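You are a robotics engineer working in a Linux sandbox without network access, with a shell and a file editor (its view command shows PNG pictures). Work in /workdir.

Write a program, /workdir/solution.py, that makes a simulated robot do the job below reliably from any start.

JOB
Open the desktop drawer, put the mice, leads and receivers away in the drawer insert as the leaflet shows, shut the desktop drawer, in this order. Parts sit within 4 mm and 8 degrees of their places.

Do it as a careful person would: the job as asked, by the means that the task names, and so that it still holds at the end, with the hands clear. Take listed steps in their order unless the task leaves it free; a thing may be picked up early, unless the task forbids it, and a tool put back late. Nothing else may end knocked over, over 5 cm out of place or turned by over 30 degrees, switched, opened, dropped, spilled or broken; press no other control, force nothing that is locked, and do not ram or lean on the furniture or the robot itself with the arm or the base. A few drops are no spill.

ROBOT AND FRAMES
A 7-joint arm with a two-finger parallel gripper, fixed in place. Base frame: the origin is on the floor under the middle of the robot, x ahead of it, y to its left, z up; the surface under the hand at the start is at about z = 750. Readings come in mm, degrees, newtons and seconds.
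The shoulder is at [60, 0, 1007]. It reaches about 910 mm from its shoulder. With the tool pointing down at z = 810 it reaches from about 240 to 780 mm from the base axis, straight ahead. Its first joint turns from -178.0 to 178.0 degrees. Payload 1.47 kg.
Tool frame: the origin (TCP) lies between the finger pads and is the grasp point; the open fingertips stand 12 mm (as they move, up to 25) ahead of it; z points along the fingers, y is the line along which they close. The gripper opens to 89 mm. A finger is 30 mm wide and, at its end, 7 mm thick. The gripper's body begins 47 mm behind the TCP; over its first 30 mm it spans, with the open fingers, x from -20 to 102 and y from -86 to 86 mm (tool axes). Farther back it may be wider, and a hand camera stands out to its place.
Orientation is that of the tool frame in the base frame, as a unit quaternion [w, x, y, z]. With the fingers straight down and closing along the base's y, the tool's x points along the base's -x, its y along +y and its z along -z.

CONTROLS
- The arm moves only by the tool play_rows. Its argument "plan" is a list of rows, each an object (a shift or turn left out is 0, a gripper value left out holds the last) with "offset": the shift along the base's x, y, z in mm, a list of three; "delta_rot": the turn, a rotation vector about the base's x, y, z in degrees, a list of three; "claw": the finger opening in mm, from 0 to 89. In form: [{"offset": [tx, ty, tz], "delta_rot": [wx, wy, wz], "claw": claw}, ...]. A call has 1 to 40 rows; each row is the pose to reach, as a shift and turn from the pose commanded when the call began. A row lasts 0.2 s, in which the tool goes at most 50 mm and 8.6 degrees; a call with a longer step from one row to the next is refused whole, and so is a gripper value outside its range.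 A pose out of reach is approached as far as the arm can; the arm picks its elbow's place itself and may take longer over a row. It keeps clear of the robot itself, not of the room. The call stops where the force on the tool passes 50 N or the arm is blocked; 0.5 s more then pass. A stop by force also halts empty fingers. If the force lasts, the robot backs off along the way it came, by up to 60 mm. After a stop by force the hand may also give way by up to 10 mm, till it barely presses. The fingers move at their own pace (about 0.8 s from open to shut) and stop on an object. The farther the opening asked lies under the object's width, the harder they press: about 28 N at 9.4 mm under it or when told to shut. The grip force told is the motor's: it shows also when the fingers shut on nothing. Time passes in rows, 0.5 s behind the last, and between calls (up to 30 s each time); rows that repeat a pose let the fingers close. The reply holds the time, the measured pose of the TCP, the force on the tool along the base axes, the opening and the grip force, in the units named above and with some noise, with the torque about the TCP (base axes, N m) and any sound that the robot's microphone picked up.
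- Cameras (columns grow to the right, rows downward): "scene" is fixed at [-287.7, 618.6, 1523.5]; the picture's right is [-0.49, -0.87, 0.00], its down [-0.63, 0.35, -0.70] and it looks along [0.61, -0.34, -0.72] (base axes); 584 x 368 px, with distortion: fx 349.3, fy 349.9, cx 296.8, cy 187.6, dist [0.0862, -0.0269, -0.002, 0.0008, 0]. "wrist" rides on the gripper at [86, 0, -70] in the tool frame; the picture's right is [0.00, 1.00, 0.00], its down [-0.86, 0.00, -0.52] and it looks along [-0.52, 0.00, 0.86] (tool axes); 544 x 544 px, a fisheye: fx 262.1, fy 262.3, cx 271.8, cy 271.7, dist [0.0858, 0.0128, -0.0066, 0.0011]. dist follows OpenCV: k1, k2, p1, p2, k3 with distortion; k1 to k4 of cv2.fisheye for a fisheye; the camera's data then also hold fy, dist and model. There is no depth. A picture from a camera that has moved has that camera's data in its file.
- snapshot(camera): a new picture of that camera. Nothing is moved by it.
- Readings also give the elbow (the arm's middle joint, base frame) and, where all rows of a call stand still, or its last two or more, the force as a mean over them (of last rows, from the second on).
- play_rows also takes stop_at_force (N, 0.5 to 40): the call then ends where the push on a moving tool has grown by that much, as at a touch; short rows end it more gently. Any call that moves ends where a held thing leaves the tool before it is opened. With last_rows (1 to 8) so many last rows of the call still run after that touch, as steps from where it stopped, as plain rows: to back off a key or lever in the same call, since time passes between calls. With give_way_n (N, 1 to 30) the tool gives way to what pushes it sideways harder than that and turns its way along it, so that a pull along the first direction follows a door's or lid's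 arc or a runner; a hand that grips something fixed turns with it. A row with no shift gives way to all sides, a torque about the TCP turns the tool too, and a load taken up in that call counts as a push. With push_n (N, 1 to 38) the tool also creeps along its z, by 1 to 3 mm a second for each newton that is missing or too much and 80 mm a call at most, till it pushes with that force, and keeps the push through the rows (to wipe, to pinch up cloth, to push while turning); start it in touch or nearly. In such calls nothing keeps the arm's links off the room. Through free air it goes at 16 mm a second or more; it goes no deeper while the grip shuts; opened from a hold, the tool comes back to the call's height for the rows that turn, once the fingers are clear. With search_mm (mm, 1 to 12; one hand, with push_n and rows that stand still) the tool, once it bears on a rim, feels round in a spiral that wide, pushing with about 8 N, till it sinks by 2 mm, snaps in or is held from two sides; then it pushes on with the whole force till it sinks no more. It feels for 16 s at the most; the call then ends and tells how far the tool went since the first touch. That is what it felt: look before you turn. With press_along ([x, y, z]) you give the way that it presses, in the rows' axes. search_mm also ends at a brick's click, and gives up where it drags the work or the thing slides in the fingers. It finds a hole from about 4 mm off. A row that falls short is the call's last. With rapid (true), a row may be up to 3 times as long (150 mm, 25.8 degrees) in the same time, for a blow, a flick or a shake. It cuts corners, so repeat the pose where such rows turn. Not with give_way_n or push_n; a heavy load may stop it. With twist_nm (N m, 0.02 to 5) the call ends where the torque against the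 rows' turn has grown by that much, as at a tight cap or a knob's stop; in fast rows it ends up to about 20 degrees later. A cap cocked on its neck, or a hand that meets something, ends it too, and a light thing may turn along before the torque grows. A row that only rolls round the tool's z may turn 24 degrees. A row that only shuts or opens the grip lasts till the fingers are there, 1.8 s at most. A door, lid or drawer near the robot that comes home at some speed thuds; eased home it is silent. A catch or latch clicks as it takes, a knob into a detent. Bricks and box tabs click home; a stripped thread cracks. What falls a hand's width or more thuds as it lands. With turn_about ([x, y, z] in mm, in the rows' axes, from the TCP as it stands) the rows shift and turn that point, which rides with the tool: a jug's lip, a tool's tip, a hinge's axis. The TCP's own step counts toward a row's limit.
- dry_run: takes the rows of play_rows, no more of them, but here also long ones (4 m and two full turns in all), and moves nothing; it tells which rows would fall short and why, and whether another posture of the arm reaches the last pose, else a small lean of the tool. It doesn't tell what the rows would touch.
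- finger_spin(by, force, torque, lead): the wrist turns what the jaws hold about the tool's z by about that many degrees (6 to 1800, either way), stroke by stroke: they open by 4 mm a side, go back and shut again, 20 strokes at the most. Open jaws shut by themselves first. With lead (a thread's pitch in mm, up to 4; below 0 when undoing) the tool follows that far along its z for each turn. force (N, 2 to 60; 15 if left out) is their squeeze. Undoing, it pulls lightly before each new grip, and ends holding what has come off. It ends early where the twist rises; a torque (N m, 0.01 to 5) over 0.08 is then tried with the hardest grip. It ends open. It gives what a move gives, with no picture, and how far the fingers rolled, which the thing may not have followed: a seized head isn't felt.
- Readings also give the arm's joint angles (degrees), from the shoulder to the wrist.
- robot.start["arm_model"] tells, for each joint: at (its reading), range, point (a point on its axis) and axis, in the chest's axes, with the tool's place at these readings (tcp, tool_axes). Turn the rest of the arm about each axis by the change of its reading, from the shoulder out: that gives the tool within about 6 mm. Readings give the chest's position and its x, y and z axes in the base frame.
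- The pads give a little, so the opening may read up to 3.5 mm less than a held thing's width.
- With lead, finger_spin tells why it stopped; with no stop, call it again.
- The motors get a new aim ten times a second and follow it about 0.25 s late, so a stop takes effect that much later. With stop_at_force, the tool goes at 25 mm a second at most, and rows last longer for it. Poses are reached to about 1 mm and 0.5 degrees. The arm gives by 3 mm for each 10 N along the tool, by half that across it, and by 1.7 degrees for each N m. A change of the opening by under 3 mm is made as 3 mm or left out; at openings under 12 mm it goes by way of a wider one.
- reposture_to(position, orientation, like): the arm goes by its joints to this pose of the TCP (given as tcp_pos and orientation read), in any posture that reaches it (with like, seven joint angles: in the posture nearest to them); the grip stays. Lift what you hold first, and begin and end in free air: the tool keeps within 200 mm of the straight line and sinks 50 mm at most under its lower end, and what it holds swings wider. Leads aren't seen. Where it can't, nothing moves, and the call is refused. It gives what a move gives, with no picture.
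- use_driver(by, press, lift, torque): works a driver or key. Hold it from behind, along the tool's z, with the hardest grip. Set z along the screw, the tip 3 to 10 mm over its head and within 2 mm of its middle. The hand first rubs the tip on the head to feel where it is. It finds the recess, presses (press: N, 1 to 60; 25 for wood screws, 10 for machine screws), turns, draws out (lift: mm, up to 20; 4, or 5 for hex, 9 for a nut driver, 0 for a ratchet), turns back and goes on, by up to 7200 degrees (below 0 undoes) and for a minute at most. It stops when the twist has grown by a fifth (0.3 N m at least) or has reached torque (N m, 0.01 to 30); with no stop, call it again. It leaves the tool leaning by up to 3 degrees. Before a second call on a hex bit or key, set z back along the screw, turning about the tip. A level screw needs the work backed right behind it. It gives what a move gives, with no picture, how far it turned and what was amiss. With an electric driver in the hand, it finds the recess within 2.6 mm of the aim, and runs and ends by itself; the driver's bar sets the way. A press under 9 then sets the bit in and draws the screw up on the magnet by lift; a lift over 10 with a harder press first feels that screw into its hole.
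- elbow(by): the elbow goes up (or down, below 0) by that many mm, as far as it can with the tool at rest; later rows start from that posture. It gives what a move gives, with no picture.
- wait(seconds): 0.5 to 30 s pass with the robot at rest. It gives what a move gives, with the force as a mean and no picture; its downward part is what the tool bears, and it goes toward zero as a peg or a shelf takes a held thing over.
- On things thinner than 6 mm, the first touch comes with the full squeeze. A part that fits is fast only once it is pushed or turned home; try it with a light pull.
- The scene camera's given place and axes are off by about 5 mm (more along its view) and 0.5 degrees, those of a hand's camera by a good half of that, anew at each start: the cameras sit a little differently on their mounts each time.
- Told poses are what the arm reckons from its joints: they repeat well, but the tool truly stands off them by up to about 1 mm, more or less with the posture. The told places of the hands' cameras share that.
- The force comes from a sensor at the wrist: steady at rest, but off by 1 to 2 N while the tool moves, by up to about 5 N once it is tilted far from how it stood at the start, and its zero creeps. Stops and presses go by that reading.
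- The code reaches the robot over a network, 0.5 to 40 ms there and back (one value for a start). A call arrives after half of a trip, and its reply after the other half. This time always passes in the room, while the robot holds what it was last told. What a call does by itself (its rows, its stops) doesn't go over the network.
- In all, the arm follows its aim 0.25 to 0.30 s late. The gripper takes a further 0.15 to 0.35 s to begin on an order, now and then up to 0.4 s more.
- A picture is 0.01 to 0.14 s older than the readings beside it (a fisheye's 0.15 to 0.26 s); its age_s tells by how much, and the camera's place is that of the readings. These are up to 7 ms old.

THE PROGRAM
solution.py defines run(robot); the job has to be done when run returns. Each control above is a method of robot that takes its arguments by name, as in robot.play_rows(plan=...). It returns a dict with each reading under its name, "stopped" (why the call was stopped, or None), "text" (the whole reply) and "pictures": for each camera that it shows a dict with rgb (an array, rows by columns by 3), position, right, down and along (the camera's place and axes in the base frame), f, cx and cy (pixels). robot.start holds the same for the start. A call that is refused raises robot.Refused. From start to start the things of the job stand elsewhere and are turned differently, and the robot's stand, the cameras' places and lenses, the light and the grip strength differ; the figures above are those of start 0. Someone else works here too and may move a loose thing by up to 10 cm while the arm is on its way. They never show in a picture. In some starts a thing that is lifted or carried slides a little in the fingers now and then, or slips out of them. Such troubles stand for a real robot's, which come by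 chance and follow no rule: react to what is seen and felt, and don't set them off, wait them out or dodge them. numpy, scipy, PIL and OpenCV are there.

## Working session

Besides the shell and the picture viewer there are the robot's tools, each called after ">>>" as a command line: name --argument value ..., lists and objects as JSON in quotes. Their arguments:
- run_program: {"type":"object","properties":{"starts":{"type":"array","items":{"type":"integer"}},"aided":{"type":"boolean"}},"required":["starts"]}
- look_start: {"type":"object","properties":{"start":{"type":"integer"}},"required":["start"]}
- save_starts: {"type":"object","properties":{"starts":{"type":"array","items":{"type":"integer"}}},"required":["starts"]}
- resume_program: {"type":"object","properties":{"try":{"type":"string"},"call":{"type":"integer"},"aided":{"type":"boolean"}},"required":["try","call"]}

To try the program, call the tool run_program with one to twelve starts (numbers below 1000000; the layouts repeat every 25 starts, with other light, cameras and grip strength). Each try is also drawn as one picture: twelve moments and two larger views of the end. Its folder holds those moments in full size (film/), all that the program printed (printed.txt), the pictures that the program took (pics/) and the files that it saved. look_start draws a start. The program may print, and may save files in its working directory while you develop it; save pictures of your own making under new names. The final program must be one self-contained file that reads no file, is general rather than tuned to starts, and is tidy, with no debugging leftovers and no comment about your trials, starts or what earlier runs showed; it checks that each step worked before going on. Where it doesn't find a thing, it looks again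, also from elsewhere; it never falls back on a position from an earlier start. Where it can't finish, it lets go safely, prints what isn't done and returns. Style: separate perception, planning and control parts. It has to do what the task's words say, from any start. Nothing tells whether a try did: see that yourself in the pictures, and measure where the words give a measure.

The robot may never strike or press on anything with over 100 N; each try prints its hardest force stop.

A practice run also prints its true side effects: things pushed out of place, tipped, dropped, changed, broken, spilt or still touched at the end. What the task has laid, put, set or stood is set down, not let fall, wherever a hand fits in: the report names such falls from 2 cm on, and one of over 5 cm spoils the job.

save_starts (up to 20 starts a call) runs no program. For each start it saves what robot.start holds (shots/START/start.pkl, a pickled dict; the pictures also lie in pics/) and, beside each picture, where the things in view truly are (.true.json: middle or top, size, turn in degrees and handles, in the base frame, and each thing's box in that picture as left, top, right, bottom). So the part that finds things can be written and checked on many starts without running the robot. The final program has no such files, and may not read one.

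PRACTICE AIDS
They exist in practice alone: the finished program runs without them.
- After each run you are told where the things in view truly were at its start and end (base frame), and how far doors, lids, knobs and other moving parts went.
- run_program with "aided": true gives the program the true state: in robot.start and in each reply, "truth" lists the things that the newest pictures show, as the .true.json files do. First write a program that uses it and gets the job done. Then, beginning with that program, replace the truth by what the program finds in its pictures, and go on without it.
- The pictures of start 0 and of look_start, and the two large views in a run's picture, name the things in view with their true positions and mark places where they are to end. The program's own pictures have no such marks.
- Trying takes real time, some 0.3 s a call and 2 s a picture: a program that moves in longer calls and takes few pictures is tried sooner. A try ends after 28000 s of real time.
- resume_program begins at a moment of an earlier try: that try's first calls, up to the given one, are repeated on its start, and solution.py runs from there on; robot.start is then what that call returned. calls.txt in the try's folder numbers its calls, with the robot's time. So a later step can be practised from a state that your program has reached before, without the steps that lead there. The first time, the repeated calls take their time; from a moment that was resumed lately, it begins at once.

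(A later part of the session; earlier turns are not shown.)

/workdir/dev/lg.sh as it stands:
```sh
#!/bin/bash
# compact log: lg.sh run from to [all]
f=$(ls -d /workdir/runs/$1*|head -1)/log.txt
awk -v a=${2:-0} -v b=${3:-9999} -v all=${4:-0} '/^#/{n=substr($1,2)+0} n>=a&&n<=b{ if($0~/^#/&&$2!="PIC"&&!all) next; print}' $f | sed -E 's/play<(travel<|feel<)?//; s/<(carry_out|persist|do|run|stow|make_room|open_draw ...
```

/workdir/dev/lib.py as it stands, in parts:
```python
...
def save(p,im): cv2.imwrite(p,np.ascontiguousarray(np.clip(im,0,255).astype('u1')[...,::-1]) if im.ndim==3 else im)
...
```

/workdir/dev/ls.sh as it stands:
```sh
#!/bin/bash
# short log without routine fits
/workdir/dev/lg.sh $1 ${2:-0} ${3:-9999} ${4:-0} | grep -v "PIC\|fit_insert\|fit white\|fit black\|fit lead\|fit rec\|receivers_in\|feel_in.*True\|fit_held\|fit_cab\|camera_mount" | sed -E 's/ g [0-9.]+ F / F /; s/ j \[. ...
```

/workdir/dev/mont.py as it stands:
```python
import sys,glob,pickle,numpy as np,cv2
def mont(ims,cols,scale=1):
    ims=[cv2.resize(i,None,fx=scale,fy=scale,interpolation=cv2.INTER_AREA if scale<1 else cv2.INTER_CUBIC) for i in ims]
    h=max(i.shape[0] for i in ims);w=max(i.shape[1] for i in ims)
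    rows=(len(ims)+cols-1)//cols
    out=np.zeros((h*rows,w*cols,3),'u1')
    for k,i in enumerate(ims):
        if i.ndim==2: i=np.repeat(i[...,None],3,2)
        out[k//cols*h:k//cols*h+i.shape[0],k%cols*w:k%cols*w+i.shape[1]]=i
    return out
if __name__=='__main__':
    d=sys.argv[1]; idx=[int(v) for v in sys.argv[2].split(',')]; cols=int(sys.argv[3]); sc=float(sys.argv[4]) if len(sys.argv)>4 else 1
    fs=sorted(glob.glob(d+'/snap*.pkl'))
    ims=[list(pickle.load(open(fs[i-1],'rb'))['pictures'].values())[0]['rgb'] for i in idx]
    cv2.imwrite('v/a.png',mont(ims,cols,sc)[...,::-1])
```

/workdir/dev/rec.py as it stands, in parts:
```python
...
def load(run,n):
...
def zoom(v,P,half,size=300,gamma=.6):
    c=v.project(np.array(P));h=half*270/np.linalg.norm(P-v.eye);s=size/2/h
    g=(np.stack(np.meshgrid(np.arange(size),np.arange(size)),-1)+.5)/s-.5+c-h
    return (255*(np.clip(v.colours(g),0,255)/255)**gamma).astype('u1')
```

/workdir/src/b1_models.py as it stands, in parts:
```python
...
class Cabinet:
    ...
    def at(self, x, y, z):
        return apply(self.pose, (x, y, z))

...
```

```bash
cd /workdir; dev/ls.sh 034_start100 | grep -v plug_depth | head -90
```

```text
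 SURVEY 00000000 w(-42,-152,16) w(-341,-239,16) l(-22,-271,8) l(93,-75,8) b(515,-164,16) S(-218,-298,10) b(244,-310,16) r^0(-197,-295,26) r^0(-240,-30
> white [-41 -152 -18] -> [-120 -245 -0] desk az90 lean0
> lead [93 -74 -113] -> [100 -230 -0] desk az90 lean0
 SURVEY 00000000 w(-341,-239,16) l(-22,-271,8) l(99,-230,8) w(-120,-244,16) b(516,-164,16) b(244,-310,16) S(-218,-299,10) r^0(-196,-296,26) r^0(-240,-
> white [-340 -239 67] -> [-126 -77 0 ] place az90 lean10
> white [-119 -244 -0] -> [-42 -77 -0 ] place az90 lean10
> black [516 -163 -68] -> [126 -77 -0 ] place az90 lean10
> black [243 -310 116] -> [42 -77 -0 ] place az90 lean10
DROP at [69 -112 143]
** Looking again, as drop.
 TRUE black [51 -67 36] yaw -33 tilt 163
 SURVEY 11010000 l(-22,-271,8) l(100,-231,8) S(-218,-299,10) r^0(-196,-296,26) r^0(-240,-302,26) b3^43(44,-64,45) 
> black3 [28 -51 140] -> [160 -230 -0] desk az90 lean6
** Looking again, as the thing slipped out of the fingers.
 TRUE black [28 -34 36] yaw -12 tilt 163
 SURVEY 00000000 l(-21,-271,8) l(100,-230,8) S(-218,-298,10) r^0(-196,-295,26) r^0(-240,-301,26) w^0(-128,-52,33) w0^2(-44,-52,23) b^8(126,-54,38) b1^
> black [123 -54 1] -> [180 -230 -0] desk az90 lean11
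DROP at [180 -234 79]
** Looking again, as drop.
 SURVEY 00000000 l(-21,-271,8) l(100,-230,8) b(180,-226,16) S(-218,-298,10) r^0(-196,-295,26) r^0(-240,-301,26) w^0(-128,-52,32) w0^39(-63,-64,54) b1^
> white0 [-72 -60 61] -> [-360 -185 -45] desk az-90 lean29
** Looking again, as the fingers have missed the white.
 SURVEY 00000000 l(-21,-271,8) l(100,-230,8) b(180,-226,16) S(-218,-298,10) r^0(-196,-295,26) r^0(-240,-301,26) w0^34(-64,-66,49) w2^4(-93,-139,59) b1
> white0 [-72 -63 63] -> [-360 -185 -45] desk az-90 lean24
** Looking again, as the fingers have missed the white.
 TRUE black [28 -42 36] yaw -12 tilt 164
 SURVEY 00000000 l(-21,-271,8) l(100,-230,8) b(180,-227,16) S(-218,-298,10) r^0(-196,-295,26) r^0(-240,-301,26) w^1(-44,-59,32) w^0(-128,-60,32) b1^14
> black1 [24 -42 162] -> [360 -185 45] desk az-90 lean20
 TRUE black [362 -184 16] yaw -132 tilt 176
 SURVEY 00000000 l(-21,-271,8) l(100,-230,8) b(180,-227,16) S(-218,-299,10) r^0(-196,-296,26) r^0(-240,-302,26) w^1(-128,-60,32) w0^46(-60,-76,57) b1(
> white0 [-70 -70 -106] -> [-360 -185 -45] desk az90 lean47
** Looking again, as the fingers have missed the white.
 SURVEY 00000000 l(-21,-271,8) l(100,-230,8) b(180,-227,16) S(-218,-299,10) r^0(-196,-296,26) r^0(-240,-302,26) w^0(-44,-59,32) w^0(-128,-60,32) b1(36
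> white [-128 -59 -0] -> [-120 -230 -0] desk az90 lean10
DROP at [-120 -234 79]
** Looking again, as drop.
 SURVEY 00000000 w(-118,-229,16) l(-21,-271,8) l(100,-230,8) b(180,-227,16) S(-217,-299,10) r^0(-195,-295,26) r^0(-239,-302,26) w^0(-44,-59,32) b1(362
> white [-44 -59 0] -> [-340 -110 -0] desk az90 lean10
DROP at [-192 -88 140]
** Looking again, as drop.
 SURVEY 00000000 w(-118,-229,16) l(-21,-271,8) l(100,-230,8) b(180,-227,16) S(-218,-299,10) r^0(-196,-296,26) r^0(-239,-302,26) w^0(-172,-60,42) b1(36
> white [-172 -60 -10] -> [-340 -110 -0] desk az90 lean10
DROP at [-340 -114 79]
** Looking again, as drop.
 SURVEY 00000000 w(-337,-116,16) w(-118,-229,16) l(-21,-271,8) l(100,-230,8) b(180,-227,16) S(-217,-299,10) r^0(-196,-296,26) r^0(-239,-302,26) b1(362
> white [-117 -229 -3] -> [-126 -77 -0 ] place az90 lean10
 feel_in white False probes 5 at [1 -1 7]
 feel_in white False probes 5 at [1 -1 7]
 feel_in white False probes 5 at [1 -1 7]
** Looking again, as the white doesn't go into its place.
 SURVEY 00000000 w(-338,-116,16) w(-119,-229,16) l(-21,-271,8) l(100,-230,8) b(180,-227,16) S(-218,-299,10) r^0(-196,-296,26) r^0(-240,-302,26) b1(362
> white [-118 -229 -3] -> [-126 -77 -0 ] place az90 lean10
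 feel_in white False probes 5 at [1 -2 7]
 feel_in white False probes 5 at [1 -1 8 ]
 feel_in white False probes 5 at [1 -1 7]
** Giving up, as the white doesn't go into its place.
** Not done: putting away a white, putting away a white mouse, putting away a black mouse, putting away a black mouse, putting away a lead, putting aw
```

```bash
cd /workdir; grep -n "DROP at" runs/034_start100/log.txt | head -1; awk '/DROP at/{f=1} f' runs/034_start100/log.txt | head -60 | sed -E 's/ j \[.*\] / /' | cut -c1-190
```

```text
185:DROP at [  69. -112.  143.]
DROP at [  69. -112.  143.]
#143 t282 open_to<free_hand<do<run<run 3 [461.9 320.8 892.6] e[-0.1  0.5 -0.3] w 86.4 g 0.0 F [-0.6, -0.2, -0.5]  
** Looking again, as drop.
#144 t283 keep_elbow_up<go<views_from<check_drawer<survey<survey 0 [461.9 320.8 892.6] e[-0.   0.4 -0.3] w 86.4 g 0.0 F [-0.6, 0.0, -0.4]  
#145 t286 play<travel<follow_route<go<views_from<check_drawer 12 [484.9 271.3 940.1] e[-0.1 -0.4  0.1] w 86.4 g 0.0 F [-0.6, 0.2, -0.3]  
#146 t288 play<travel<move<follow_route<go<views_from 5 [484.8 271.2 940.1] e[-0.2 -0.5  0.1] w 86.4 g 0.1 F [-0.5, 0.2, -0.4]  
#147 t289 open_to<views_from<check_drawer<survey<survey<do 3 [484.8 271.2 940.1] e[-0.2 -0.4  0.1] w 86.4 g 0.0 F [-0.6, 0.2, -0.4]  
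#148 PIC 29 wrist<views_from<check_drawer<survey<survey<do cpu 38
    TRUE black travel mouse [ 51. -67.  36.] yaw -33 tilt 163
#149 t292 play<travel<follow_route<go<views_from<check_drawer 10 [314.9 441.1 940.4] e[-0.3 -0.2  0.4] w 86.4 g 0.0 F [-0.6, 0.0, -0.5]  
#150 t293 play<travel<move<follow_route<go<views_from 5 [315.  440.9 940.3] e[-0.2 -0.4  0.3] w 86.4 g 0.0 F [-0.4, 0.1, -0.6]  
#151 t294 open_to<views_from<check_drawer<survey<survey<do 3 [315.  440.9 940.3] e[-0.2 -0.3  0.2] w 86.4 g 0.0 F [-0.5, 0.0, -0.5]  
#152 PIC 30 wrist<views_from<check_drawer<survey<survey<do cpu 38
    fit_insert 0.80 seen 0.49 change [-0.6  0.6  0.   0.   0.  -0.1]
    fit white mouse 0.87 seen 1.00 change [ 0.  -0.4  0.1] err [0.4 0.8 0.  0.  0.  0. ]
    fit white mouse 0.87 seen 1.00 change [-0.5  0.4  0. ] err [ 0.5  0.1  0.   0.   0.  -0.1]
    fit black mouse 0.73 seen 1.00 change [2.5 0.2 0.5] err [ 1.   0.2  0.   0.   0.  -0.6]
#153 t295 keep_elbow_up<go<views_from<survey<survey<do 0 [315.  440.9 940.3] e[-0.2 -0.3  0.2] w 86.4 g 0.0 F [-0.5, -0.1, -0.4]  
#154 t299 play<travel<follow_route<go<views_from<survey 14 [ 145.8  556.4 1039.7] e[ 0.4  1.  -0.3] w 86.4 g 0.1 F [-0.7, 0.1, -0.4]  
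#155 t300 play<travel<move<follow_route<go<views_from 5 [ 145.8  556.2 1039.6] e[ 0.4  0.8 -0.4] w 86.4 g 0.1 F [-0.6, 0.1, -0.4]  
#156 t301 open_to<views_from<survey<survey<do<run 3 [ 145.8  556.2 1039.6] e[ 0.4  0.6 -0.3] w 86.4 g 0.0 F [-0.5, 0.1, -0.5]  
#157 PIC 31 wrist<views_from<survey<survey<do<run cpu 38
#158 t302 keep_elbow_up<go<views_from<survey<survey<do 0 [ 145.6  555.  1039.9] e[ 0.1 -0.7  0. ] w 86.4 g 0.0 F [-0.8, 0.0, -0.3]  
#159 t306 play<travel<follow_route<go<views_from<survey 12 [ 357.3  314.5 1040.6] e[ 0.2 -0.2  0.6] w 86.4 g 0.1 F [-0.6, 0.2, -0.5]  
#160 t307 play<travel<move<follow_route<go<views_from 5 [ 357.1  314.8 1040.5] e[-0.   0.1  0.5] w 86.4 g 0.1 F [-0.6, 0.2, -0.5]  
#161 t308 open_to<views_from<survey<survey<do<run 3 [ 357.1  314.8 1040.5] e[-0.   0.1  0.4] w 86.4 g 0.2 F [-0.6, 0.3, -0.4]  
#162 PIC 32 wrist<views_from<survey<survey<do<run cpu 38
#163 t311 play<travel<follow_route<go<views_from<survey 12 [ 597.1  102.  1040.1] e[-0.1 -0.2 -0.1] w 86.4 g 0.1 F [-0.4, 0.1, -0.4]  
#164 t313 play<travel<move<follow_route<go<views_from 5 [ 597.1  101.9 1040. ] e[-0.1 -0.3  0. ] w 86.4 g 0.1 F [-0.6, 0.2, -0.3]  
#165 t314 open_to<views_from<survey<survey<do<run 3 [ 597.1  101.9 1040. ] e[-0.1 -0.2  0. ] w 86.4 g 0.0 F [-0.6, 0.2, -0.4]  
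#166 PIC 33 wrist<views_from<survey<survey<do<run cpu 38
    receivers_in 2
    SURVEY 11010000 l(-22,-271,8) l(100,-231,8) S(-218,-299,10) r^0(-196,-296,26) r^0(-240,-302,26) b3^43(44,-64,45) 
== TRANSFER black mouse3 [ 28.6 -51.7 140.7] -> [ 160. -230.   -0.] desk az90 lean6 cost 2.5
#167 t326 open_to<reach_for<carry_out<carry_out<make_room<rescue 3 [ 597.1  101.9 1040. ] e[-0.1 -0.2  0. ] w 71.3 g 0.1 F [-0.5, 0.2, -0.4]  
#168 t332 play<travel<follow_route<go<reach_for<carry_out 24 [478.4 372.9 914.6] e[ 0.4 -0.1 -0.3] w 71.3 g 0.0 F [-0.5, -0.1, -0.5]  
#169 t333 play<travel<move<follow_route<go<reach_for 5 [477.5 373.5 869.8] e[-0.5  0.5 -0.1] w 71.3 g 0.2 F [-0.7, 0.1, -0.4]  
#170 t335 play<travel<move<reach_for<carry_out<carry_out 5 [477.5 373.5 870. ] e[-0.5  0.5  0.1] w 71.3 g 0.1 F [-0.6, 0.2, -0.3]  
#171 t338 play<feel<take<carry_out<carry_out<make_room 12 [478.1 372.6 814.9] e[ 0.1 -0.4 -0. ] w 71.3 g 0.2 F [-0.6, 0.1, -0.2]  
#172 t340 shut_on<take<carry_out<carry_out<make_room<rescue 3 [478.7 372.3 816.5] e[ 0.7 -0.6  1.6] w 0.0 g 20.1 F [0.3, -1.3, 2.0] stopped in row 3: the held thing left the tool; the comman
#173 t341 open_to<free_hand<do<run<run 3 [479.4 372.3 816.9] e[0.7 0.  0.4] w 9.9 g 0.0 F [1.1, -0.7, 2.1]  
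#174 t344 play<feel<creep<free_hand<do<run 11 [478.8 371.9 871.4] e[-0.  -0.4 -0.2] w 9.9 g 0.0 F [-0.7, 0.3, -0.6]  
** Looking again, as the thing slipped out of the fingers.
#175 t351 play<travel<follow_route<go<views_from<check_drawer 30 [484.2 272.1 940.3] e[-0.1  0.1  0.3] w 9.9 g 0.1 F [-0.7, 0.5, -0.3]  
#176 t353 open_to<views_from<check_drawer<survey<survey<do 3 [484.3 272.2 940.3] e[0.  0.1 0.2] w 88.7 g 0.0 F [-0.7, 0.2, -0.3]  
#177 PIC 34 wrist<views_from<check_drawer<survey<survey<do cpu 49
    TRUE black travel mouse [ 28. -34.  36.] yaw -12 tilt 163
#178 t355 play<travel<follow_route<go<views_from<check_drawer 9 [314.9 441.9 939.5] e[ 0.  -0.1 -0.6] w 88.7 g 0.1 F [-0.6, 0.1, -0.1]  
#179 PIC 35 wrist<views_from<check_drawer<survey<survey<do cpu 49
    fit_insert 0.47 seen 0.37 change [-1.8  0.7  0.   0.   0.  -0.4]
    fit white mouse 0.34 seen 1.00 change [-1.2  6.3  6.1] err [  0.6 -18.    0.    0.    0.    6. ]
    fit white mouse 0.36 seen 1.00 change [-2.   6.4  2.6] err [  0.3 -19.4   0.    0.    0.    2.5]
    fit black mouse 0.30 seen 1.00 change [-0.7  3.4 -4. ] err [ -1.2 -22.    0.    0.    0.   -5.1]
#180 t356 keep_elbow_up<go<views_from<survey<survey<do 0 [314.7 442.  939.4] e[-0.2  0.  -0.6] w 88.7 g 0.1 F [-1.0, 0.0, -0.2]  
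#181 t360 play<travel<follow_route<go<views_from<survey 14 [ 145.   555.5 1040. ] e[-0.4  0.1  0. ] w 88.7 g 0.2 F [-0.6, 0.4, -0.3]  
#182 t361 play<travel<move<follow_route<go<views_from 5 [ 145.2  555.3 1040. ] e[-0.2 -0.1  0. ] w 88.7 g 0.0 F [-0.6, 0.4, -0.1]  
#183 PIC 36 wrist<views_from<survey<survey<do<run cpu 49
#184 t362 keep_elbow_up<go<views_from<survey<survey<do 0 [ 145.2  555.3 1040. ] e[-0.1 -0.1  0. ] w 88.7 g 0.1 F [-0.6, 0.2, -0.1]  
#185 t365 play<travel<follow_route<go<views_from<survey 12 [ 357.4  314.2 1040.1] e[ 0.3 -0.5  0.1] w 88.7 g 0.1 F [-0.8, 0.1, -0.1]  
#186 t366 play<travel<move<follow_route<go<views_from 5 [ 357.3  314.5 1040.2] e[ 0.2 -0.2  0.2] w 88.7 g 0.0 F [-0.7, 0.3, 0.1]  
```

```bash
cd /workdir; cat src/d_planning.py
```

```text
# ======================================================================================
# Planning
# ======================================================================================

SHOULDER = np.array([60.0, 0.0, 1007.0])
WRIST_BEHIND_TCP, WRIST_OFFSET = 247.0, 76.0
MAX_STRETCH = 640.0       # from the shoulder to the wrist
MAX_WRIST_ROLL = 166.0    # of the last joint
MAST_BEARING = 102.0      # farther to the left, the mast on the robot's stand is in the forearm's way
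MAST_SWIVEL = 30.0        # of the elbow, to get round the mast
FINGER_PLAY = 14.0        # by so much the fingers open wider than what they go for
LOOK_HEIGHT = 55.0        # from so far above its grip the hand looks at a thing
HOVER = 22.0              # so far over the insert a thing is held while its place is looked at
CARRY_HEIGHT = 45.0       # a load is lifted by so much, to pass over what lies on the desk
LEAST_ROOM = 2.0          # round the hand at a grip
HEADROOM = 100.0          # so far up the way has to be free from a grip


def pointing_down(azimuth, lean=0.0):
    """A tool orientation with the camera on the azimuth's side, raised by the lean."""
    return turn(z=azimuth) @ turn(x=180) @ turn(y=lean)


def wrist_of(tool):
    return tool[:3, 3] - WRIST_BEHIND_TCP * tool[:3, 2] - SHOULDER


def wrist_roll(tool):
    """The last joint's angle at this tool pose, with the elbow up."""
    return wrap(bearing(wrist_of(tool)) - bearing(tool[:3, 0]))


def stretch(tool):
    wrist = wrist_of(tool)
    outward = unit(wrist * (1, 1, 0))
    outward = unit(outward - tool[:3, 2] * (outward @ tool[:3, 2]))
    return float(np.linalg.norm(wrist - WRIST_OFFSET * outward))


def leans_far(tool):
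    return tool[2, 2] > -0.8


def unleaned(tool):
    """The pose itself or, if the hand leans far in it, that of the upright hand."""
    return shift(*tool[:3, 3]) @ pointing_down(bearing(tool[:3, 0])) if leans_far(tool) else tool


def within_reach(tool):
    if not 150 < stretch(tool) < MAX_STRETCH:
        return False
    if leans_far(tool):
        *_, elbow, twist, _, roll = joints_for(tool, swivel_for(tool))
        return elbow < 160 and abs(twist) < 95 and abs(roll) < MAX_WRIST_ROLL - 6
    return abs(wrist_roll(tool) + swivel_for(tool)) < MAX_WRIST_ROLL


def past_mast(tool):
    """By how many degrees the wrist is farther to the left than it can be with the elbow up."""
    return max(bearing(wrist_of(tool)) - MAST_BEARING, 0)


def swivel_for(tool):
    return MAST_SWIVEL if past_mast(tool) else 0


def joints_for(tool, swivel):
    """Rough joint angles for a tool pose, with the elbow up or swivelled so far to the right."""
    upper_arm, forearm = 297.7, 351.2
    wrist, length = wrist_of(tool), min(stretch(tool), MAX_STRETCH)
    lean = np.degrees(np.arctan2(tool[:3, 2] @ unit(wrist * (1, 1, 0)), -tool[2, 2]))
    rise = np.arcsin(np.clip((wrist[2] - WRIST_OFFSET * np.sin(np.radians(lean))) / length, -1, 1))
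    spread = np.arccos((upper_arm ** 2 + length ** 2 - forearm ** 2) / (2 * upper_arm * length))
    bend = np.arccos((upper_arm ** 2 + forearm ** 2 - length ** 2) / (2 * upper_arm * forearm))
    shoulder, elbow = 79.8 - np.degrees(rise + spread), 202.9 - np.degrees(bend)
    upper = turn(*unit(wrist) * swivel) @ turn(z=bearing(wrist)) @ turn(y=shoulder)
    hand = inverse(upper @ turn(y=elbow)) @ tool @ turn(z=180)
    first = euler_angles(upper) if swivel else (bearing(wrist), shoulder, 0)
    if swivel or abs(hand[1, 2]) > 0.5:
        return [*first, elbow, *euler_angles(hand)]
    return [*first, elbow, 0, 180 - shoulder - elbow - lean, wrist_roll(tool)]


@functools.lru_cache(maxsize=None)
def hand_points(opening):
    """Points on the hand. The fingers' points come first; their count is given too."""
    fingers = np.vstack([box.surface(8) for box in finger_boxes(opening)])
    rest = np.vstack([box.surface(14) for box in (HAND_BODY, *HAND_FITTINGS)])
    return np.vstack([fingers, rest]), len(fingers)


def least_distance(points, boxes, enough=30.0):
    """The distance between the points and the nearest box, told exactly up to enough."""
    middle = points.mean(0)
    radius = np.linalg.norm(points - middle, axis=1).max()
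    near = [box for box in boxes if box.distance(middle) < radius + enough]
    return min([enough] + [float(box.distance(points).min()) for box in near])


class Room:
    """What the hand has to keep clear of: obstacles, and floors that it may come close to."""

    def __init__(self, world):
        *walls, insert = world.cabinet.boxes()
        self.cabinet = world.cabinet
        self.obstacles = walls + [thing.box for thing in world.things()]
        self.floors = [insert, Box((-2000, 2000), (-2000, 2000), (0, DESK_HEIGHT))]

    def clearance(self, tool, opening, load=None, touched=()):
        """The room left round the hand and round its load, a box in the tool frame.

        The load may brush along the touched obstacles.
        """
        points, count = hand_points(round(opening))
        fingers, rest = np.split(apply(tool, points), [count])
        lowest = fingers[fingers[:, 2] < fingers[:, 2].min() + 15]
        rooms = [least_distance(rest, self.obstacles + self.floors) - 3, least_distance(fingers, self.obstacles),
                 3 * least_distance(lowest, self.floors) + 5]
        if load:
            points = apply(tool, load.surface(10))
            rooms += [least_distance(points, [box for box in self.obstacles if box not in touched]),
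                      least_distance(points, self.floors) + 7]
        return min(rooms)

    def way_out(self, tool, opening, load=None):
        """Poses that lead from a grip to where the way up is free, and the room left on the way.

        From under the drawer's handle a load is drawn forward. Empty fingers pass along the thing,
        and go back along themselves where one of them is under it.
        """
        if not (within_reach(tool) and within_reach(raised(tool, HEADROOM))):
            return None, 0.0
        at_grip = self.clearance(tool, opening)
        if at_grip < LEAST_ROOM:
            return None, 0.0
        points = apply(tool, load.surface(10)) if load else None
        touched = [box for box in self.obstacles if load and least_distance(points, [box], 5) < LEAST_ROOM]
        forward, along = -self.cabinet.pose[:3, 1], unit(tool[:3, 0] * (1, 1, 0))
        sidestep = shift(*35 * (forward if load else along * np.sign(along @ forward)))
        ways = [[tool], [tool, raised(tool, 5), sidestep @ raised(tool, 5)]]
        for way in [[tool, tool @ shift(z=-45)]] if abs(tool[2, 1]) > 0.5 and not load else ways:
            room = at_grip
            for pose in way[1:] + [raised(way[-1], height) for height in np.linspace(20, HEADROOM, 5)]:
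                room = min(room, self.clearance(pose, opening, load, touched))
                if room < LEAST_ROOM:
                    break
            else:
                return way, room
        return None, 0.0

    def ways(self, tool, transfer):
        """The ways out from the transfer's grip at this pose, with empty fingers and with the load."""
        grip = transfer.grip
        return [self.way_out(tool, grip.opening, load)[0] for load in (None, grip.load(transfer.thing.kind))]

    def route(self, start, goal, roll_now, opening, load=None):
        """Legs that lead up from start, across as low as is safe, and down to goal."""
        before, after = unleaned(start), unleaned(goal)
        roll = roll_now + wrap(wrist_roll(before) - roll_now)
        swing = wrap(bearing(wrist_of(after)) - bearing(wrist_of(before))) - (wrist_roll(after) - roll)
        low, high = sorted((start[2, 3], goal[2, 3]))
        for level in np.arange(min(low + HEADROOM - LOOK_HEIGHT, high), high + 300, 15):
            first, second, third, last = (raised(pose, max(level - pose[2, 3], 0))
                                          for pose in (start, before, after, goal))
            across = [Leg(first, second), Leg(second, third, swing), Leg(third, last)]
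            if all(self.is_free(leg, 12, opening, load) for leg in across):
                return [Leg(start, first), *across, Leg(last, goal)]
        return None

    def is_free(self, leg, margin, opening, load=None):
        count = 2 + int(max(np.linalg.norm(leg.way) / 15, leg.angle / 8))
        return all(self.clearance(leg.at(share), opening, load) > margin
                   for share in np.linspace(0, 1, count))

    def hides(self, tool, point):
        """Whether the drawer's front stands between the hand's camera and the point."""
        return bool(self.cabinet.front_box().grown(4).hides(apply(tool, CAMERA), np.array([point]))[0])


class Leg:
    """A straight move on which the tool swings about the vertical by a given angle."""

    def __init__(self, start, goal, swing=None):
        if swing is None:
            swing = wrap(bearing(goal[:3, 0]) - bearing(start[:3, 0]))
        self.start, self.swing = start, swing
        self.way = goal[:3, 3] - start[:3, 3]
        self.tilt = difference(start, turn(z=-swing) @ goal)[1]
        self.angle = abs(swing) + np.linalg.norm(self.tilt)

    def at(self, share):
        pose = turn(z=share * self.swing) @ turn(*share * self.tilt) @ self.start
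        pose[:3, 3] = self.start[:3, 3] + share * self.way
        return pose

    def rows(self, step):
        """Poses at most step mm and 8 degrees apart, setting off and arriving gently."""
        rows = max(np.linalg.norm(self.way) / step, self.angle / 8)
        if rows < 0.005:
            return []
        paces = np.r_[1 / 3, 2 / 3, np.ones(max(int(np.ceil(rows)) - 2, 0)), 2 / 3, 1 / 3]
        return [self.at(share) for share in np.cumsum(paces) / paces.sum()]


@dataclass(eq=False)
class Grip:
    hold: np.ndarray      # the tool in the thing's frame, once the fingers are shut
    approach: np.ndarray  # the same before; the fingers may come aslant and right the thing
    width: float
    opening: float
    cost: float

    def load(self, kind):
        return kind.box(inverse(self.hold))


def grip_at(kind, azimuth, lean=0, aside=0, slant=0, lift=0, skew=0, up=(0, 0, 1)):
    """A grip with the fingertips' middle so far aside, towards the camera, of the thing's middle.

    Lean, slant and skew turn the hand about its y, x and z from upright; up is in the thing's frame.
    """
    width = kind.size[0 if azimuth % 180 else 1]
    cost = abs(lean) / 6 + abs(aside) / 5 + abs(slant) / 2 + lift + abs(skew) / 4 + 10 * (azimuth % 180 == 0)
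    x, y, z = apply(turn(z=-azimuth), up)
    roll, lean = np.degrees(np.arctan2(-y, z)), lean - np.degrees(np.arcsin(x))
    height = kind.grip_height + lift + FINGER_HALF_WIDTH * abs(np.sin(np.radians(lean)))
    middle = turn(z=azimuth) @ shift(z=kind.size[2] / 2)
    tips = shift(aside, 0, height - kind.size[2] / 2)
    tool = pointing_down(0, lean) @ shift(z=-fingertip_reach(width))
    askew = middle @ turn(x=roll) @ turn(z=skew)
    span = max(width, 2 * np.abs(apply(inverse(askew), kind.body)[:, 1]).max() - 2)
    return Grip(middle @ tips @ tool, askew @ tips @ turn(x=slant) @ tool, width,
                min(span + FINGER_PLAY, FULL_OPENING), cost)


@functools.lru_cache(maxsize=32)
def grips_for(kind, up=None):
    """The ways to take a thing from above, plainest first. For one that is astray, up is given."""
    small = kind.name == RECEIVER.name
    azimuths = (90, -90, 0, 180) if kind is LEAD or up and kind.size[1] < FULL_OPENING else (90, -90)
    if up:
        lifts = np.multiply((0, 0.2, 0.4), kind.size[2] - kind.grip_height)
        more = [(0, 9, -9) if small else (0, 12, -12, 24, -24), (0, 12, -12), lifts,
                (0, 22, -22) if small else [0], [up]]
    else:
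        more = [] if small else [(0, 11, -11), (0, 9, -9)]
    choices = itertools.product(azimuths, (0, 10, -10, 18, -18, 28), *more)
    return sorted((grip_at(kind, *choice) for choice in choices), key=lambda grip: grip.cost)


@functools.lru_cache(maxsize=None)
def rightings_for(kind):
    """Grips on a fallen thing, each with a pose in its frame in which it stands or tips upright."""
    def tipped(rotation, y=0):
        pose = shift(y=y) @ turn(*rotation) @ shift(z=-kind.size[2] / 2)
        return raised(pose, -kind.box(pose).surface()[:, 2].min())

    if kind in LYING_RECEIVERS:
        return [(grip_at(kind, -90, lean=52, aside=-1.3), tipped((90, 0, 0)))]
    if kind in (*MICE_ON_BACK, LEAD_ON_BACK):  # end over end, to come down where it lay
        aside, ahead = (-30, 35) if kind is LEAD_ON_BACK else (-15, 39)
        return [(grip_at(kind, -90 * end, lean=60, aside=aside), tipped((118 * end, 0, 0), ahead * end))
                for end in (1, -1)]
    lift, angle = (9, 45) if kind is LEAD_ON_SIDE else (0, 38)
    return [(grip_at(kind, azimuth, lift=lift), tipped((0, -angle, 0))) for azimuth in (90, -90)]


def can_reach_to_right(kind, pose):
    return any(within_reach(pose @ grip.approach) and within_reach(pose @ tipped @ grip.hold)
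               for grip, tipped in rightings_for(kind))


@dataclass(eq=False)
class Transfer:
    thing: Thing
    grip: Grip
    goal: np.ndarray
    cost: float
    place: Place = None  # if the goal is in the insert


def grips_on(world, thing):
    return grips_for(thing.kind, tuple(thing.pose[2, :3].round(3)) if thing in world.astray() else None)


def penalty(room, kind, tool, grip, straight=False):
    """The cost of having the hand with its load at this pose; infinite where it can't be."""
    way, spare = room.way_out(tool, grip.opening, grip.load(kind))
    if way is None or straight and len(way) > 1 or room.way_out(tool, grip.opening)[0] is None:
        return np.inf
    return max(12 - spare, 0) / 2 + max(abs(wrist_roll(tool)) - 140, 0) / 10 + past_mast(tool) / 5


def plan_transfer(world, thing, goal, place=None, grips=None):
    """The best way to take the thing and put it at the goal, or None."""
    room, best, least = Room(world.without(thing)), None, np.inf
    for grip in grips or grips_on(world, thing):
        if grip.cost >= least:
            break
        if not within_reach(thing.pose @ grip.approach):
            continue
        if place and room.hides(raised(goal @ grip.hold, place.depth + HOVER), goal[:3, 3]):
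            continue
        cost = grip.cost + penalty(room, thing.kind, goal @ grip.hold, grip, bool(place))
        if cost < least:
            cost += penalty(room, thing.kind, thing.pose @ grip.approach, grip)
            if cost < least:
                best, least = Transfer(thing, grip, goal, cost, place), cost
    return best


def cheapest(transfers):
    return min(filter(None, transfers), key=lambda transfer: transfer.cost, default=None)


def plan_stowing(world, thing):
    """The best way to put the thing into an empty place, or first to stand it up; or None."""
    def goal(place):
        pose = world.pose_of(place)
        about_face = thing.kind is RECEIVER and pose[:3, 0] @ thing.pose[:3, 0] < 0
        return pose @ END_FOR_END if about_face else pose

    if thing.kind.standing:
        return cheapest(plan_transfer(world, thing, thing.pose @ tipped, grips=[grip])
                        for grip, tipped in rightings_for(thing.kind))
    return cheapest(plan_transfer(world, thing, goal(place), place)
                    for place in world.empty_places(thing.kind))


def can_be_stowed(world, thing, pose):
    """Whether, with the drawer open, the thing or its riders can go from this pose to the insert."""
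    parts = world.moved(thing, pose)
    earlier = STOWING_ORDER[:STOWING_ORDER.index(thing.kind)] if thing.kind in (*MICE, LEAD) else ()
    rest = [other for other in world.without(thing).loose if other.kind not in earlier]
    then = replace(world, loose=rest + parts).with_drawer_open()
    return all(plan_stowing(then, part) for part in parts if part.kind is not STAND)


def plan_parking(world, thing):
    """A way to put the thing elsewhere on the desk, from where it can be stowed; or None."""
    room = Room(world.without(thing))
    usable = (grip for grip in grips_on(world, thing)
              if penalty(room, thing.kind, thing.pose @ grip.approach, grip) < np.inf)
    grips = list(itertools.islice(usable, 30))
    for spot in itertools.islice(parking_spots(world, thing), 60 if grips else 0):
        transfer = plan_transfer(world, thing, spot, grips=grips)
        if transfer and can_be_stowed(world, thing, spot):
            return transfer
    return None


def plan_making_room(world, things):
    """A way to park one of the things or, if none can be, one of their neighbours."""
    def nearness(other):
        return min(gap(other.pose, thing.pose)[0] for thing in things)

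    candidates = sorted((other for other in world.movable() if nearness(other) < 160),
                        key=lambda other: (nearness(other), -other.middle[2]))
    return next(filter(None, (plan_parking(world, thing) for thing in candidates)), None)


def blocks_drawer(cabinet, thing):
    return least_distance(thing.box.surface(10), drawer_sweep(cabinet)) < 6


def in_the_way(world):
    """The things that the drawer would push, or that couldn't be stowed once it is open."""
    things = [thing for thing in world.movable() if thing.on_desk]
    return ([thing for thing in things if blocks_drawer(world.cabinet, thing)]
            or [thing for thing in things if not can_be_stowed(world, thing, thing.pose)])


def handle_grip(cabinet):
    """The tool pose for the drawer's handle, leaning away from the front panel."""
    side = 0 if abs(wrist_roll(cabinet.pose @ shift(*HANDLE) @ pointing_down(0))) < 90 else 180
    return cabinet.drawer @ shift(*HANDLE) @ turn(x=20) @ pointing_down(side) @ shift(z=-12)


def drawer_sweep(cabinet):
    """The room that the drawer, its handle and the hand on it take up on their way out."""
    reach = DRAWER_TRAVEL - HANDLE[1]
    return [Box((-HALF_FRONT, HALF_FRONT), (-DRAWER_TRAVEL, 20), (0, CABINET_TOP), cabinet.pose),
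            Box((-53, 53), (-reach - 6, 0), (46, 62), cabinet.pose),
            Box((-16, 16), (-reach - 45, 0), (33, 100), cabinet.pose)]


def parking_spots(world, thing):
    """Free poses on the desk, out of the drawer's way, the handiest first."""
    cabinet = world.cabinet
    here = inverse(cabinet.pose) @ thing.pose
    yaws = [0, 90, -90, 45, -45] if thing.kind.standing else [0, 90, -90]
    if thing.kind is STAND:
        yaws = [bearing(here[:3, 0])]
    (left, right), (front, _) = DESK_STRIP
    spots = grid(np.arange(left + 60, right - 59, 20), np.arange(front + 35, 0, 15), yaws)
    radii = np.linalg.norm((apply(cabinet.pose, spots * (1, 1, 0)) - SHOULDER)[:, :2], axis=1)
    costs = (np.linalg.norm(spots[:, :2] - here[:2, 3], axis=1) + 1.5 * np.abs(spots[:, 2])
             + 3 * np.maximum(np.abs(radii - 480) - 150, 0))
    outline = thing.kind.box().surface(15)
    taken = [other.box.grown(24) for other in world.without(thing).loose]
    taken += [box.grown(14) for box in drawer_sweep(cabinet)]
    taken.append(Box((-HALF_FRONT - 50, HALF_FRONT + 50), (-DRAWER_TRAVEL, 260), (0, 100), cabinet.pose))
    offered = [(*here[:2, 3], bearing(here[:3, 0]))] if thing.on_desk else []
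    for spot in spots[np.argsort(costs)]:
        if any(np.hypot(*spot[:2] - other[:2]) < 26 and abs(spot[2] - other[2]) < 20 for other in offered):
            continue
        local = shift(*spot[:2]) @ turn(z=spot[2])
        pose = cabinet.pose @ local
        points = apply(pose, outline)
        if (apply(local, outline)[:, 1].min() > front + 12 and not past_mast(pose)
                and least_distance(points, taken) > 0 and world.is_bare(points[thing.box.distance(points) > 25])
                and (not thing.kind.standing or can_reach_to_right(thing.kind, pose))):
            offered.append(spot)
            yield pose


def vantage(cabinet, x, y, height, lean):
    """A pose from which the camera looks down on the desk, with the cabinet at the picture's top."""
    pose = cabinet.pose @ shift(x, y, height) @ pointing_down(90, lean)
    while past_mast(pose):
        pose = shift(*SHOULDER) @ turn(z=-2) @ shift(*-SHOULDER) @ pose
    inward = shift(*unit((SHOULDER - pose[:3, 3]) * (1, 1, 0)) * 10)
    while stretch(pose) > MAX_STRETCH - 20:
        pose = inward @ pose
    return pose
```

```bash
cd /workdir; dev/ls.sh 034_start111 | grep -v plug_depth | cut -c1-140 | tail -42; grep -n "PIC\|SURVEY\|DROP" runs/034_start111/log.txt | tail -42 | cut -c1-40 | tr '\n' ';' | sed 's/wrist<[a-z_<]*//g; s/#[0-9]* //g' | cut -c1-1200
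```

```text
 SURVEY 00000000 l(122,-160,8) l(414,-131,8) w(-134,-170,16) w(-378,-178,16) S(-242,-279,10) b(356,-263,16) b(243,-137,16) r^0(-221,-278,26)
> white [-134 -169 179] -> [-140 -230 -0] desk az-90 lean0
> black [242 -137 -179 ] -> [240 -230 -0] desk az-90 lean0
> lead [122 -160 -1] -> [120 -230 -0] desk az90 lean0
 SURVEY 00000000 w(-139,-231,16) l(120,-229,8) w(-378,-178,16) l(415,-131,8) S(-242,-279,10) b(356,-263,16) b(241,-231,16) r^0(-220,-278,26)
> white [-139 -230 -0] -> [-126 -77 -0 ] place az90 lean10
> white [-377 -177 98] -> [-42 -77 0 ] place az90 lean10
> black [357 -262 2] -> [126 -77 0 ] place az90 lean10
DROP at [126 -81 143]
** Looking again, as drop.
 SURVEY 11000000 l(120,-229,8) l(414,-131,8) S(-242,-280,10) b(241,-231,16) r^0(-220,-278,26) r^0(-263,-281,26) MISSING
> black [241 -231 0] -> [126 -76 0 ] place az90 lean10
DROP at [-48 -173 237]
** Looking again, as drop.
 TRUE black [-31 -302 16] yaw 131 tilt 177
 SURVEY 11000000 l(415,-131,8) l(120,-229,8) S(-242,-279,10) r^0(-220,-278,26) r^0(-264,-281,26) b1(-32,-302,16) MISSING
> black1 [-31 -302 128 ] -> [-360 -200 -45] desk az90 lean0
DROP at [-256 -233 136]
** Looking again, as drop.
 TRUE black [-239 -213 17] yaw -10 tilt 172
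 TRUE white receiver [-265 -283 27] yaw 4 tilt 9
 SURVEY 11000000 l(415,-131,8) l(120,-229,8) S(-242,-280,10) r^0(-220,-278,26) r6^0(-258,-286,28) MISSING
> receiver6 [-257 -286 103] -> [-340 -305 -0] desk az90 lean0
DROP at [-340 -305 77]
** Looking again, as drop.
 TRUE black [-240 -213 16] yaw -10 tilt 174
 SURVEY 11000000 l(415,-131,8) l(120,-229,8) S(-242,-284,10) r^0(-220,-280,26) r(-341,-298,16) MISSING
** Looking again, as a black is not to be seen.
 SURVEY 11000000 l(414,-130,8) l(120,-229,8) S(-241,-284,10) r^0(-220,-280,26) r(-340,-298,16) MISSING
** Giving up, as a black is not to be seen.
** Not done: putting away a black, putting away a black mouse, putting away a lead, putting away a lead, putting away a receiver, putting aw
252:PIC 40 ;258:PIC 41 ;261:PIC 42 ;264:PIC 43 ;269:PIC 44 ;273:PIC 45 ;276:PIC 46 ;280:PIC 47 ;282:    SURVEY 11000000 l(415,-131,8) l(;288:PIC 48 ;296:DROP at [-256. -233.  136.];302:PIC 49 ;308:PIC 50 ;315:PIC 51 ;320:PIC 52 ;323:PIC 53 ;328:PIC 54 ;332:PIC 55 ;336:PIC 56 ;341:PIC 57 ;343:    SURVEY 11000000 l(415,-131,8) l(;355:DROP at [-340. -305.   77.];362:PIC 58 ;366:PIC 59 ;373:PIC 60 ;377:PIC 61 ;380:PIC 62 ;384:PIC 63 ;387:PIC 64 ;390:PIC 65 ;396:PIC 66 ;398:    SURVEY 11000000 l(415,-131,8) l(;403:PIC 67 ;407:PIC 68 ;413:PIC 69 ;416:PIC 70 ;419:PIC 71 ;424:PIC 72 ;428:PIC 73 ;431:PIC 74 ;434:PIC 75 ;436:    SURVEY 11000000 l(414,-130,8) l(;
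```

```bash
cd /workdir; cat dev/lib.py | head -40; cat > dev/t25.py <<'E'
from rec import *
import sys
run=sys.argv[1];ns=eval(sys.argv[2]);P=eval(sys.argv[3]);half=float(sys.argv[4])
rs=[load(run,n) for n in ns];c=rs[0]['world'].cabinet
rows=[]
for p in P:
    rows.append(np.hstack([zoom(r['view'],c.at(*p),half,170) for r in rs]))
save('/tmp/o.png',np.vstack(rows))
E
cd dev; python t25.py 034_start111 "range(58,67)" "[(126,-75,30),(-240,-213,16)]" 90
```

```text
import glob,pickle,sys,os,time,json
_order=sorted(f for f in glob.glob('/workdir/src/*.py'))
for _f in _order: exec(compile(open(_f).read(),_f,'exec'),globals())
np.set_printoptions(suppress=True,linewidth=200,precision=2)
from mont import mont
def save(p,im): cv2.imwrite(p,np.ascontiguousarray(np.clip(im,0,255).astype('u1')[...,::-1]) if im.ndim==3 else im)
def snaps(d): return [pickle.load(open(f,'rb')) for f in sorted(glob.glob(d+'/snap*.pkl'))]
def rpose(r):
    T=shift(*r['tcp_pos']);q=r['orientation'];T[:3,:3]=Rotation.from_quat([*q[1:],q[0]]).as_matrix();return T
def vec(T): return np.r_[T[:3,3],Rotation.from_matrix(T[:3,:3]).as_rotvec(degrees=True)]
def dots(im,uv,s,col=(255,0,0),r=0,o=(0,0)):
    for x,y in (uv-o+.5)*s-.5:
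        if 0<=x<im.shape[1]-1 and 0<=y<im.shape[0]-1: cv2.circle(im,(int(round(x)),int(round(y))),r,col,-1)
def big(view,s,gamma=1): return cv2.resize((255*(np.clip(view.rgb,0,255)/255)**gamma).astype('u1'),None,fx=s,fy=s,interpolation=cv2.INTER_CUBIC)
def crop(view,shape,pose,size=300,pad=12,gamma=.7,extra=None):
    P=apply(pose,shape.edges(apply(inverse(pose),view.eye)).points);uv=view.project(P)
    c=(uv.min(0)+uv.max(0))/2;h=np.ptp(uv,axis=0).max()/2+pad;s=size/2/h
    g=(np.stack(np.meshgrid(np.arange(size),np.arange(size)),-1)+.5)/s-.5+c-h
    im=(255*(np.clip(view.colours(g),0,255)/255)**gamma).astype('u1').copy()
    dots(im,uv[view.sees(P)],s,r=1,o=c-h)
    if extra is not None: dots(im,view.project(extra),s,(0,255,0),1,c-h)
    return im
```

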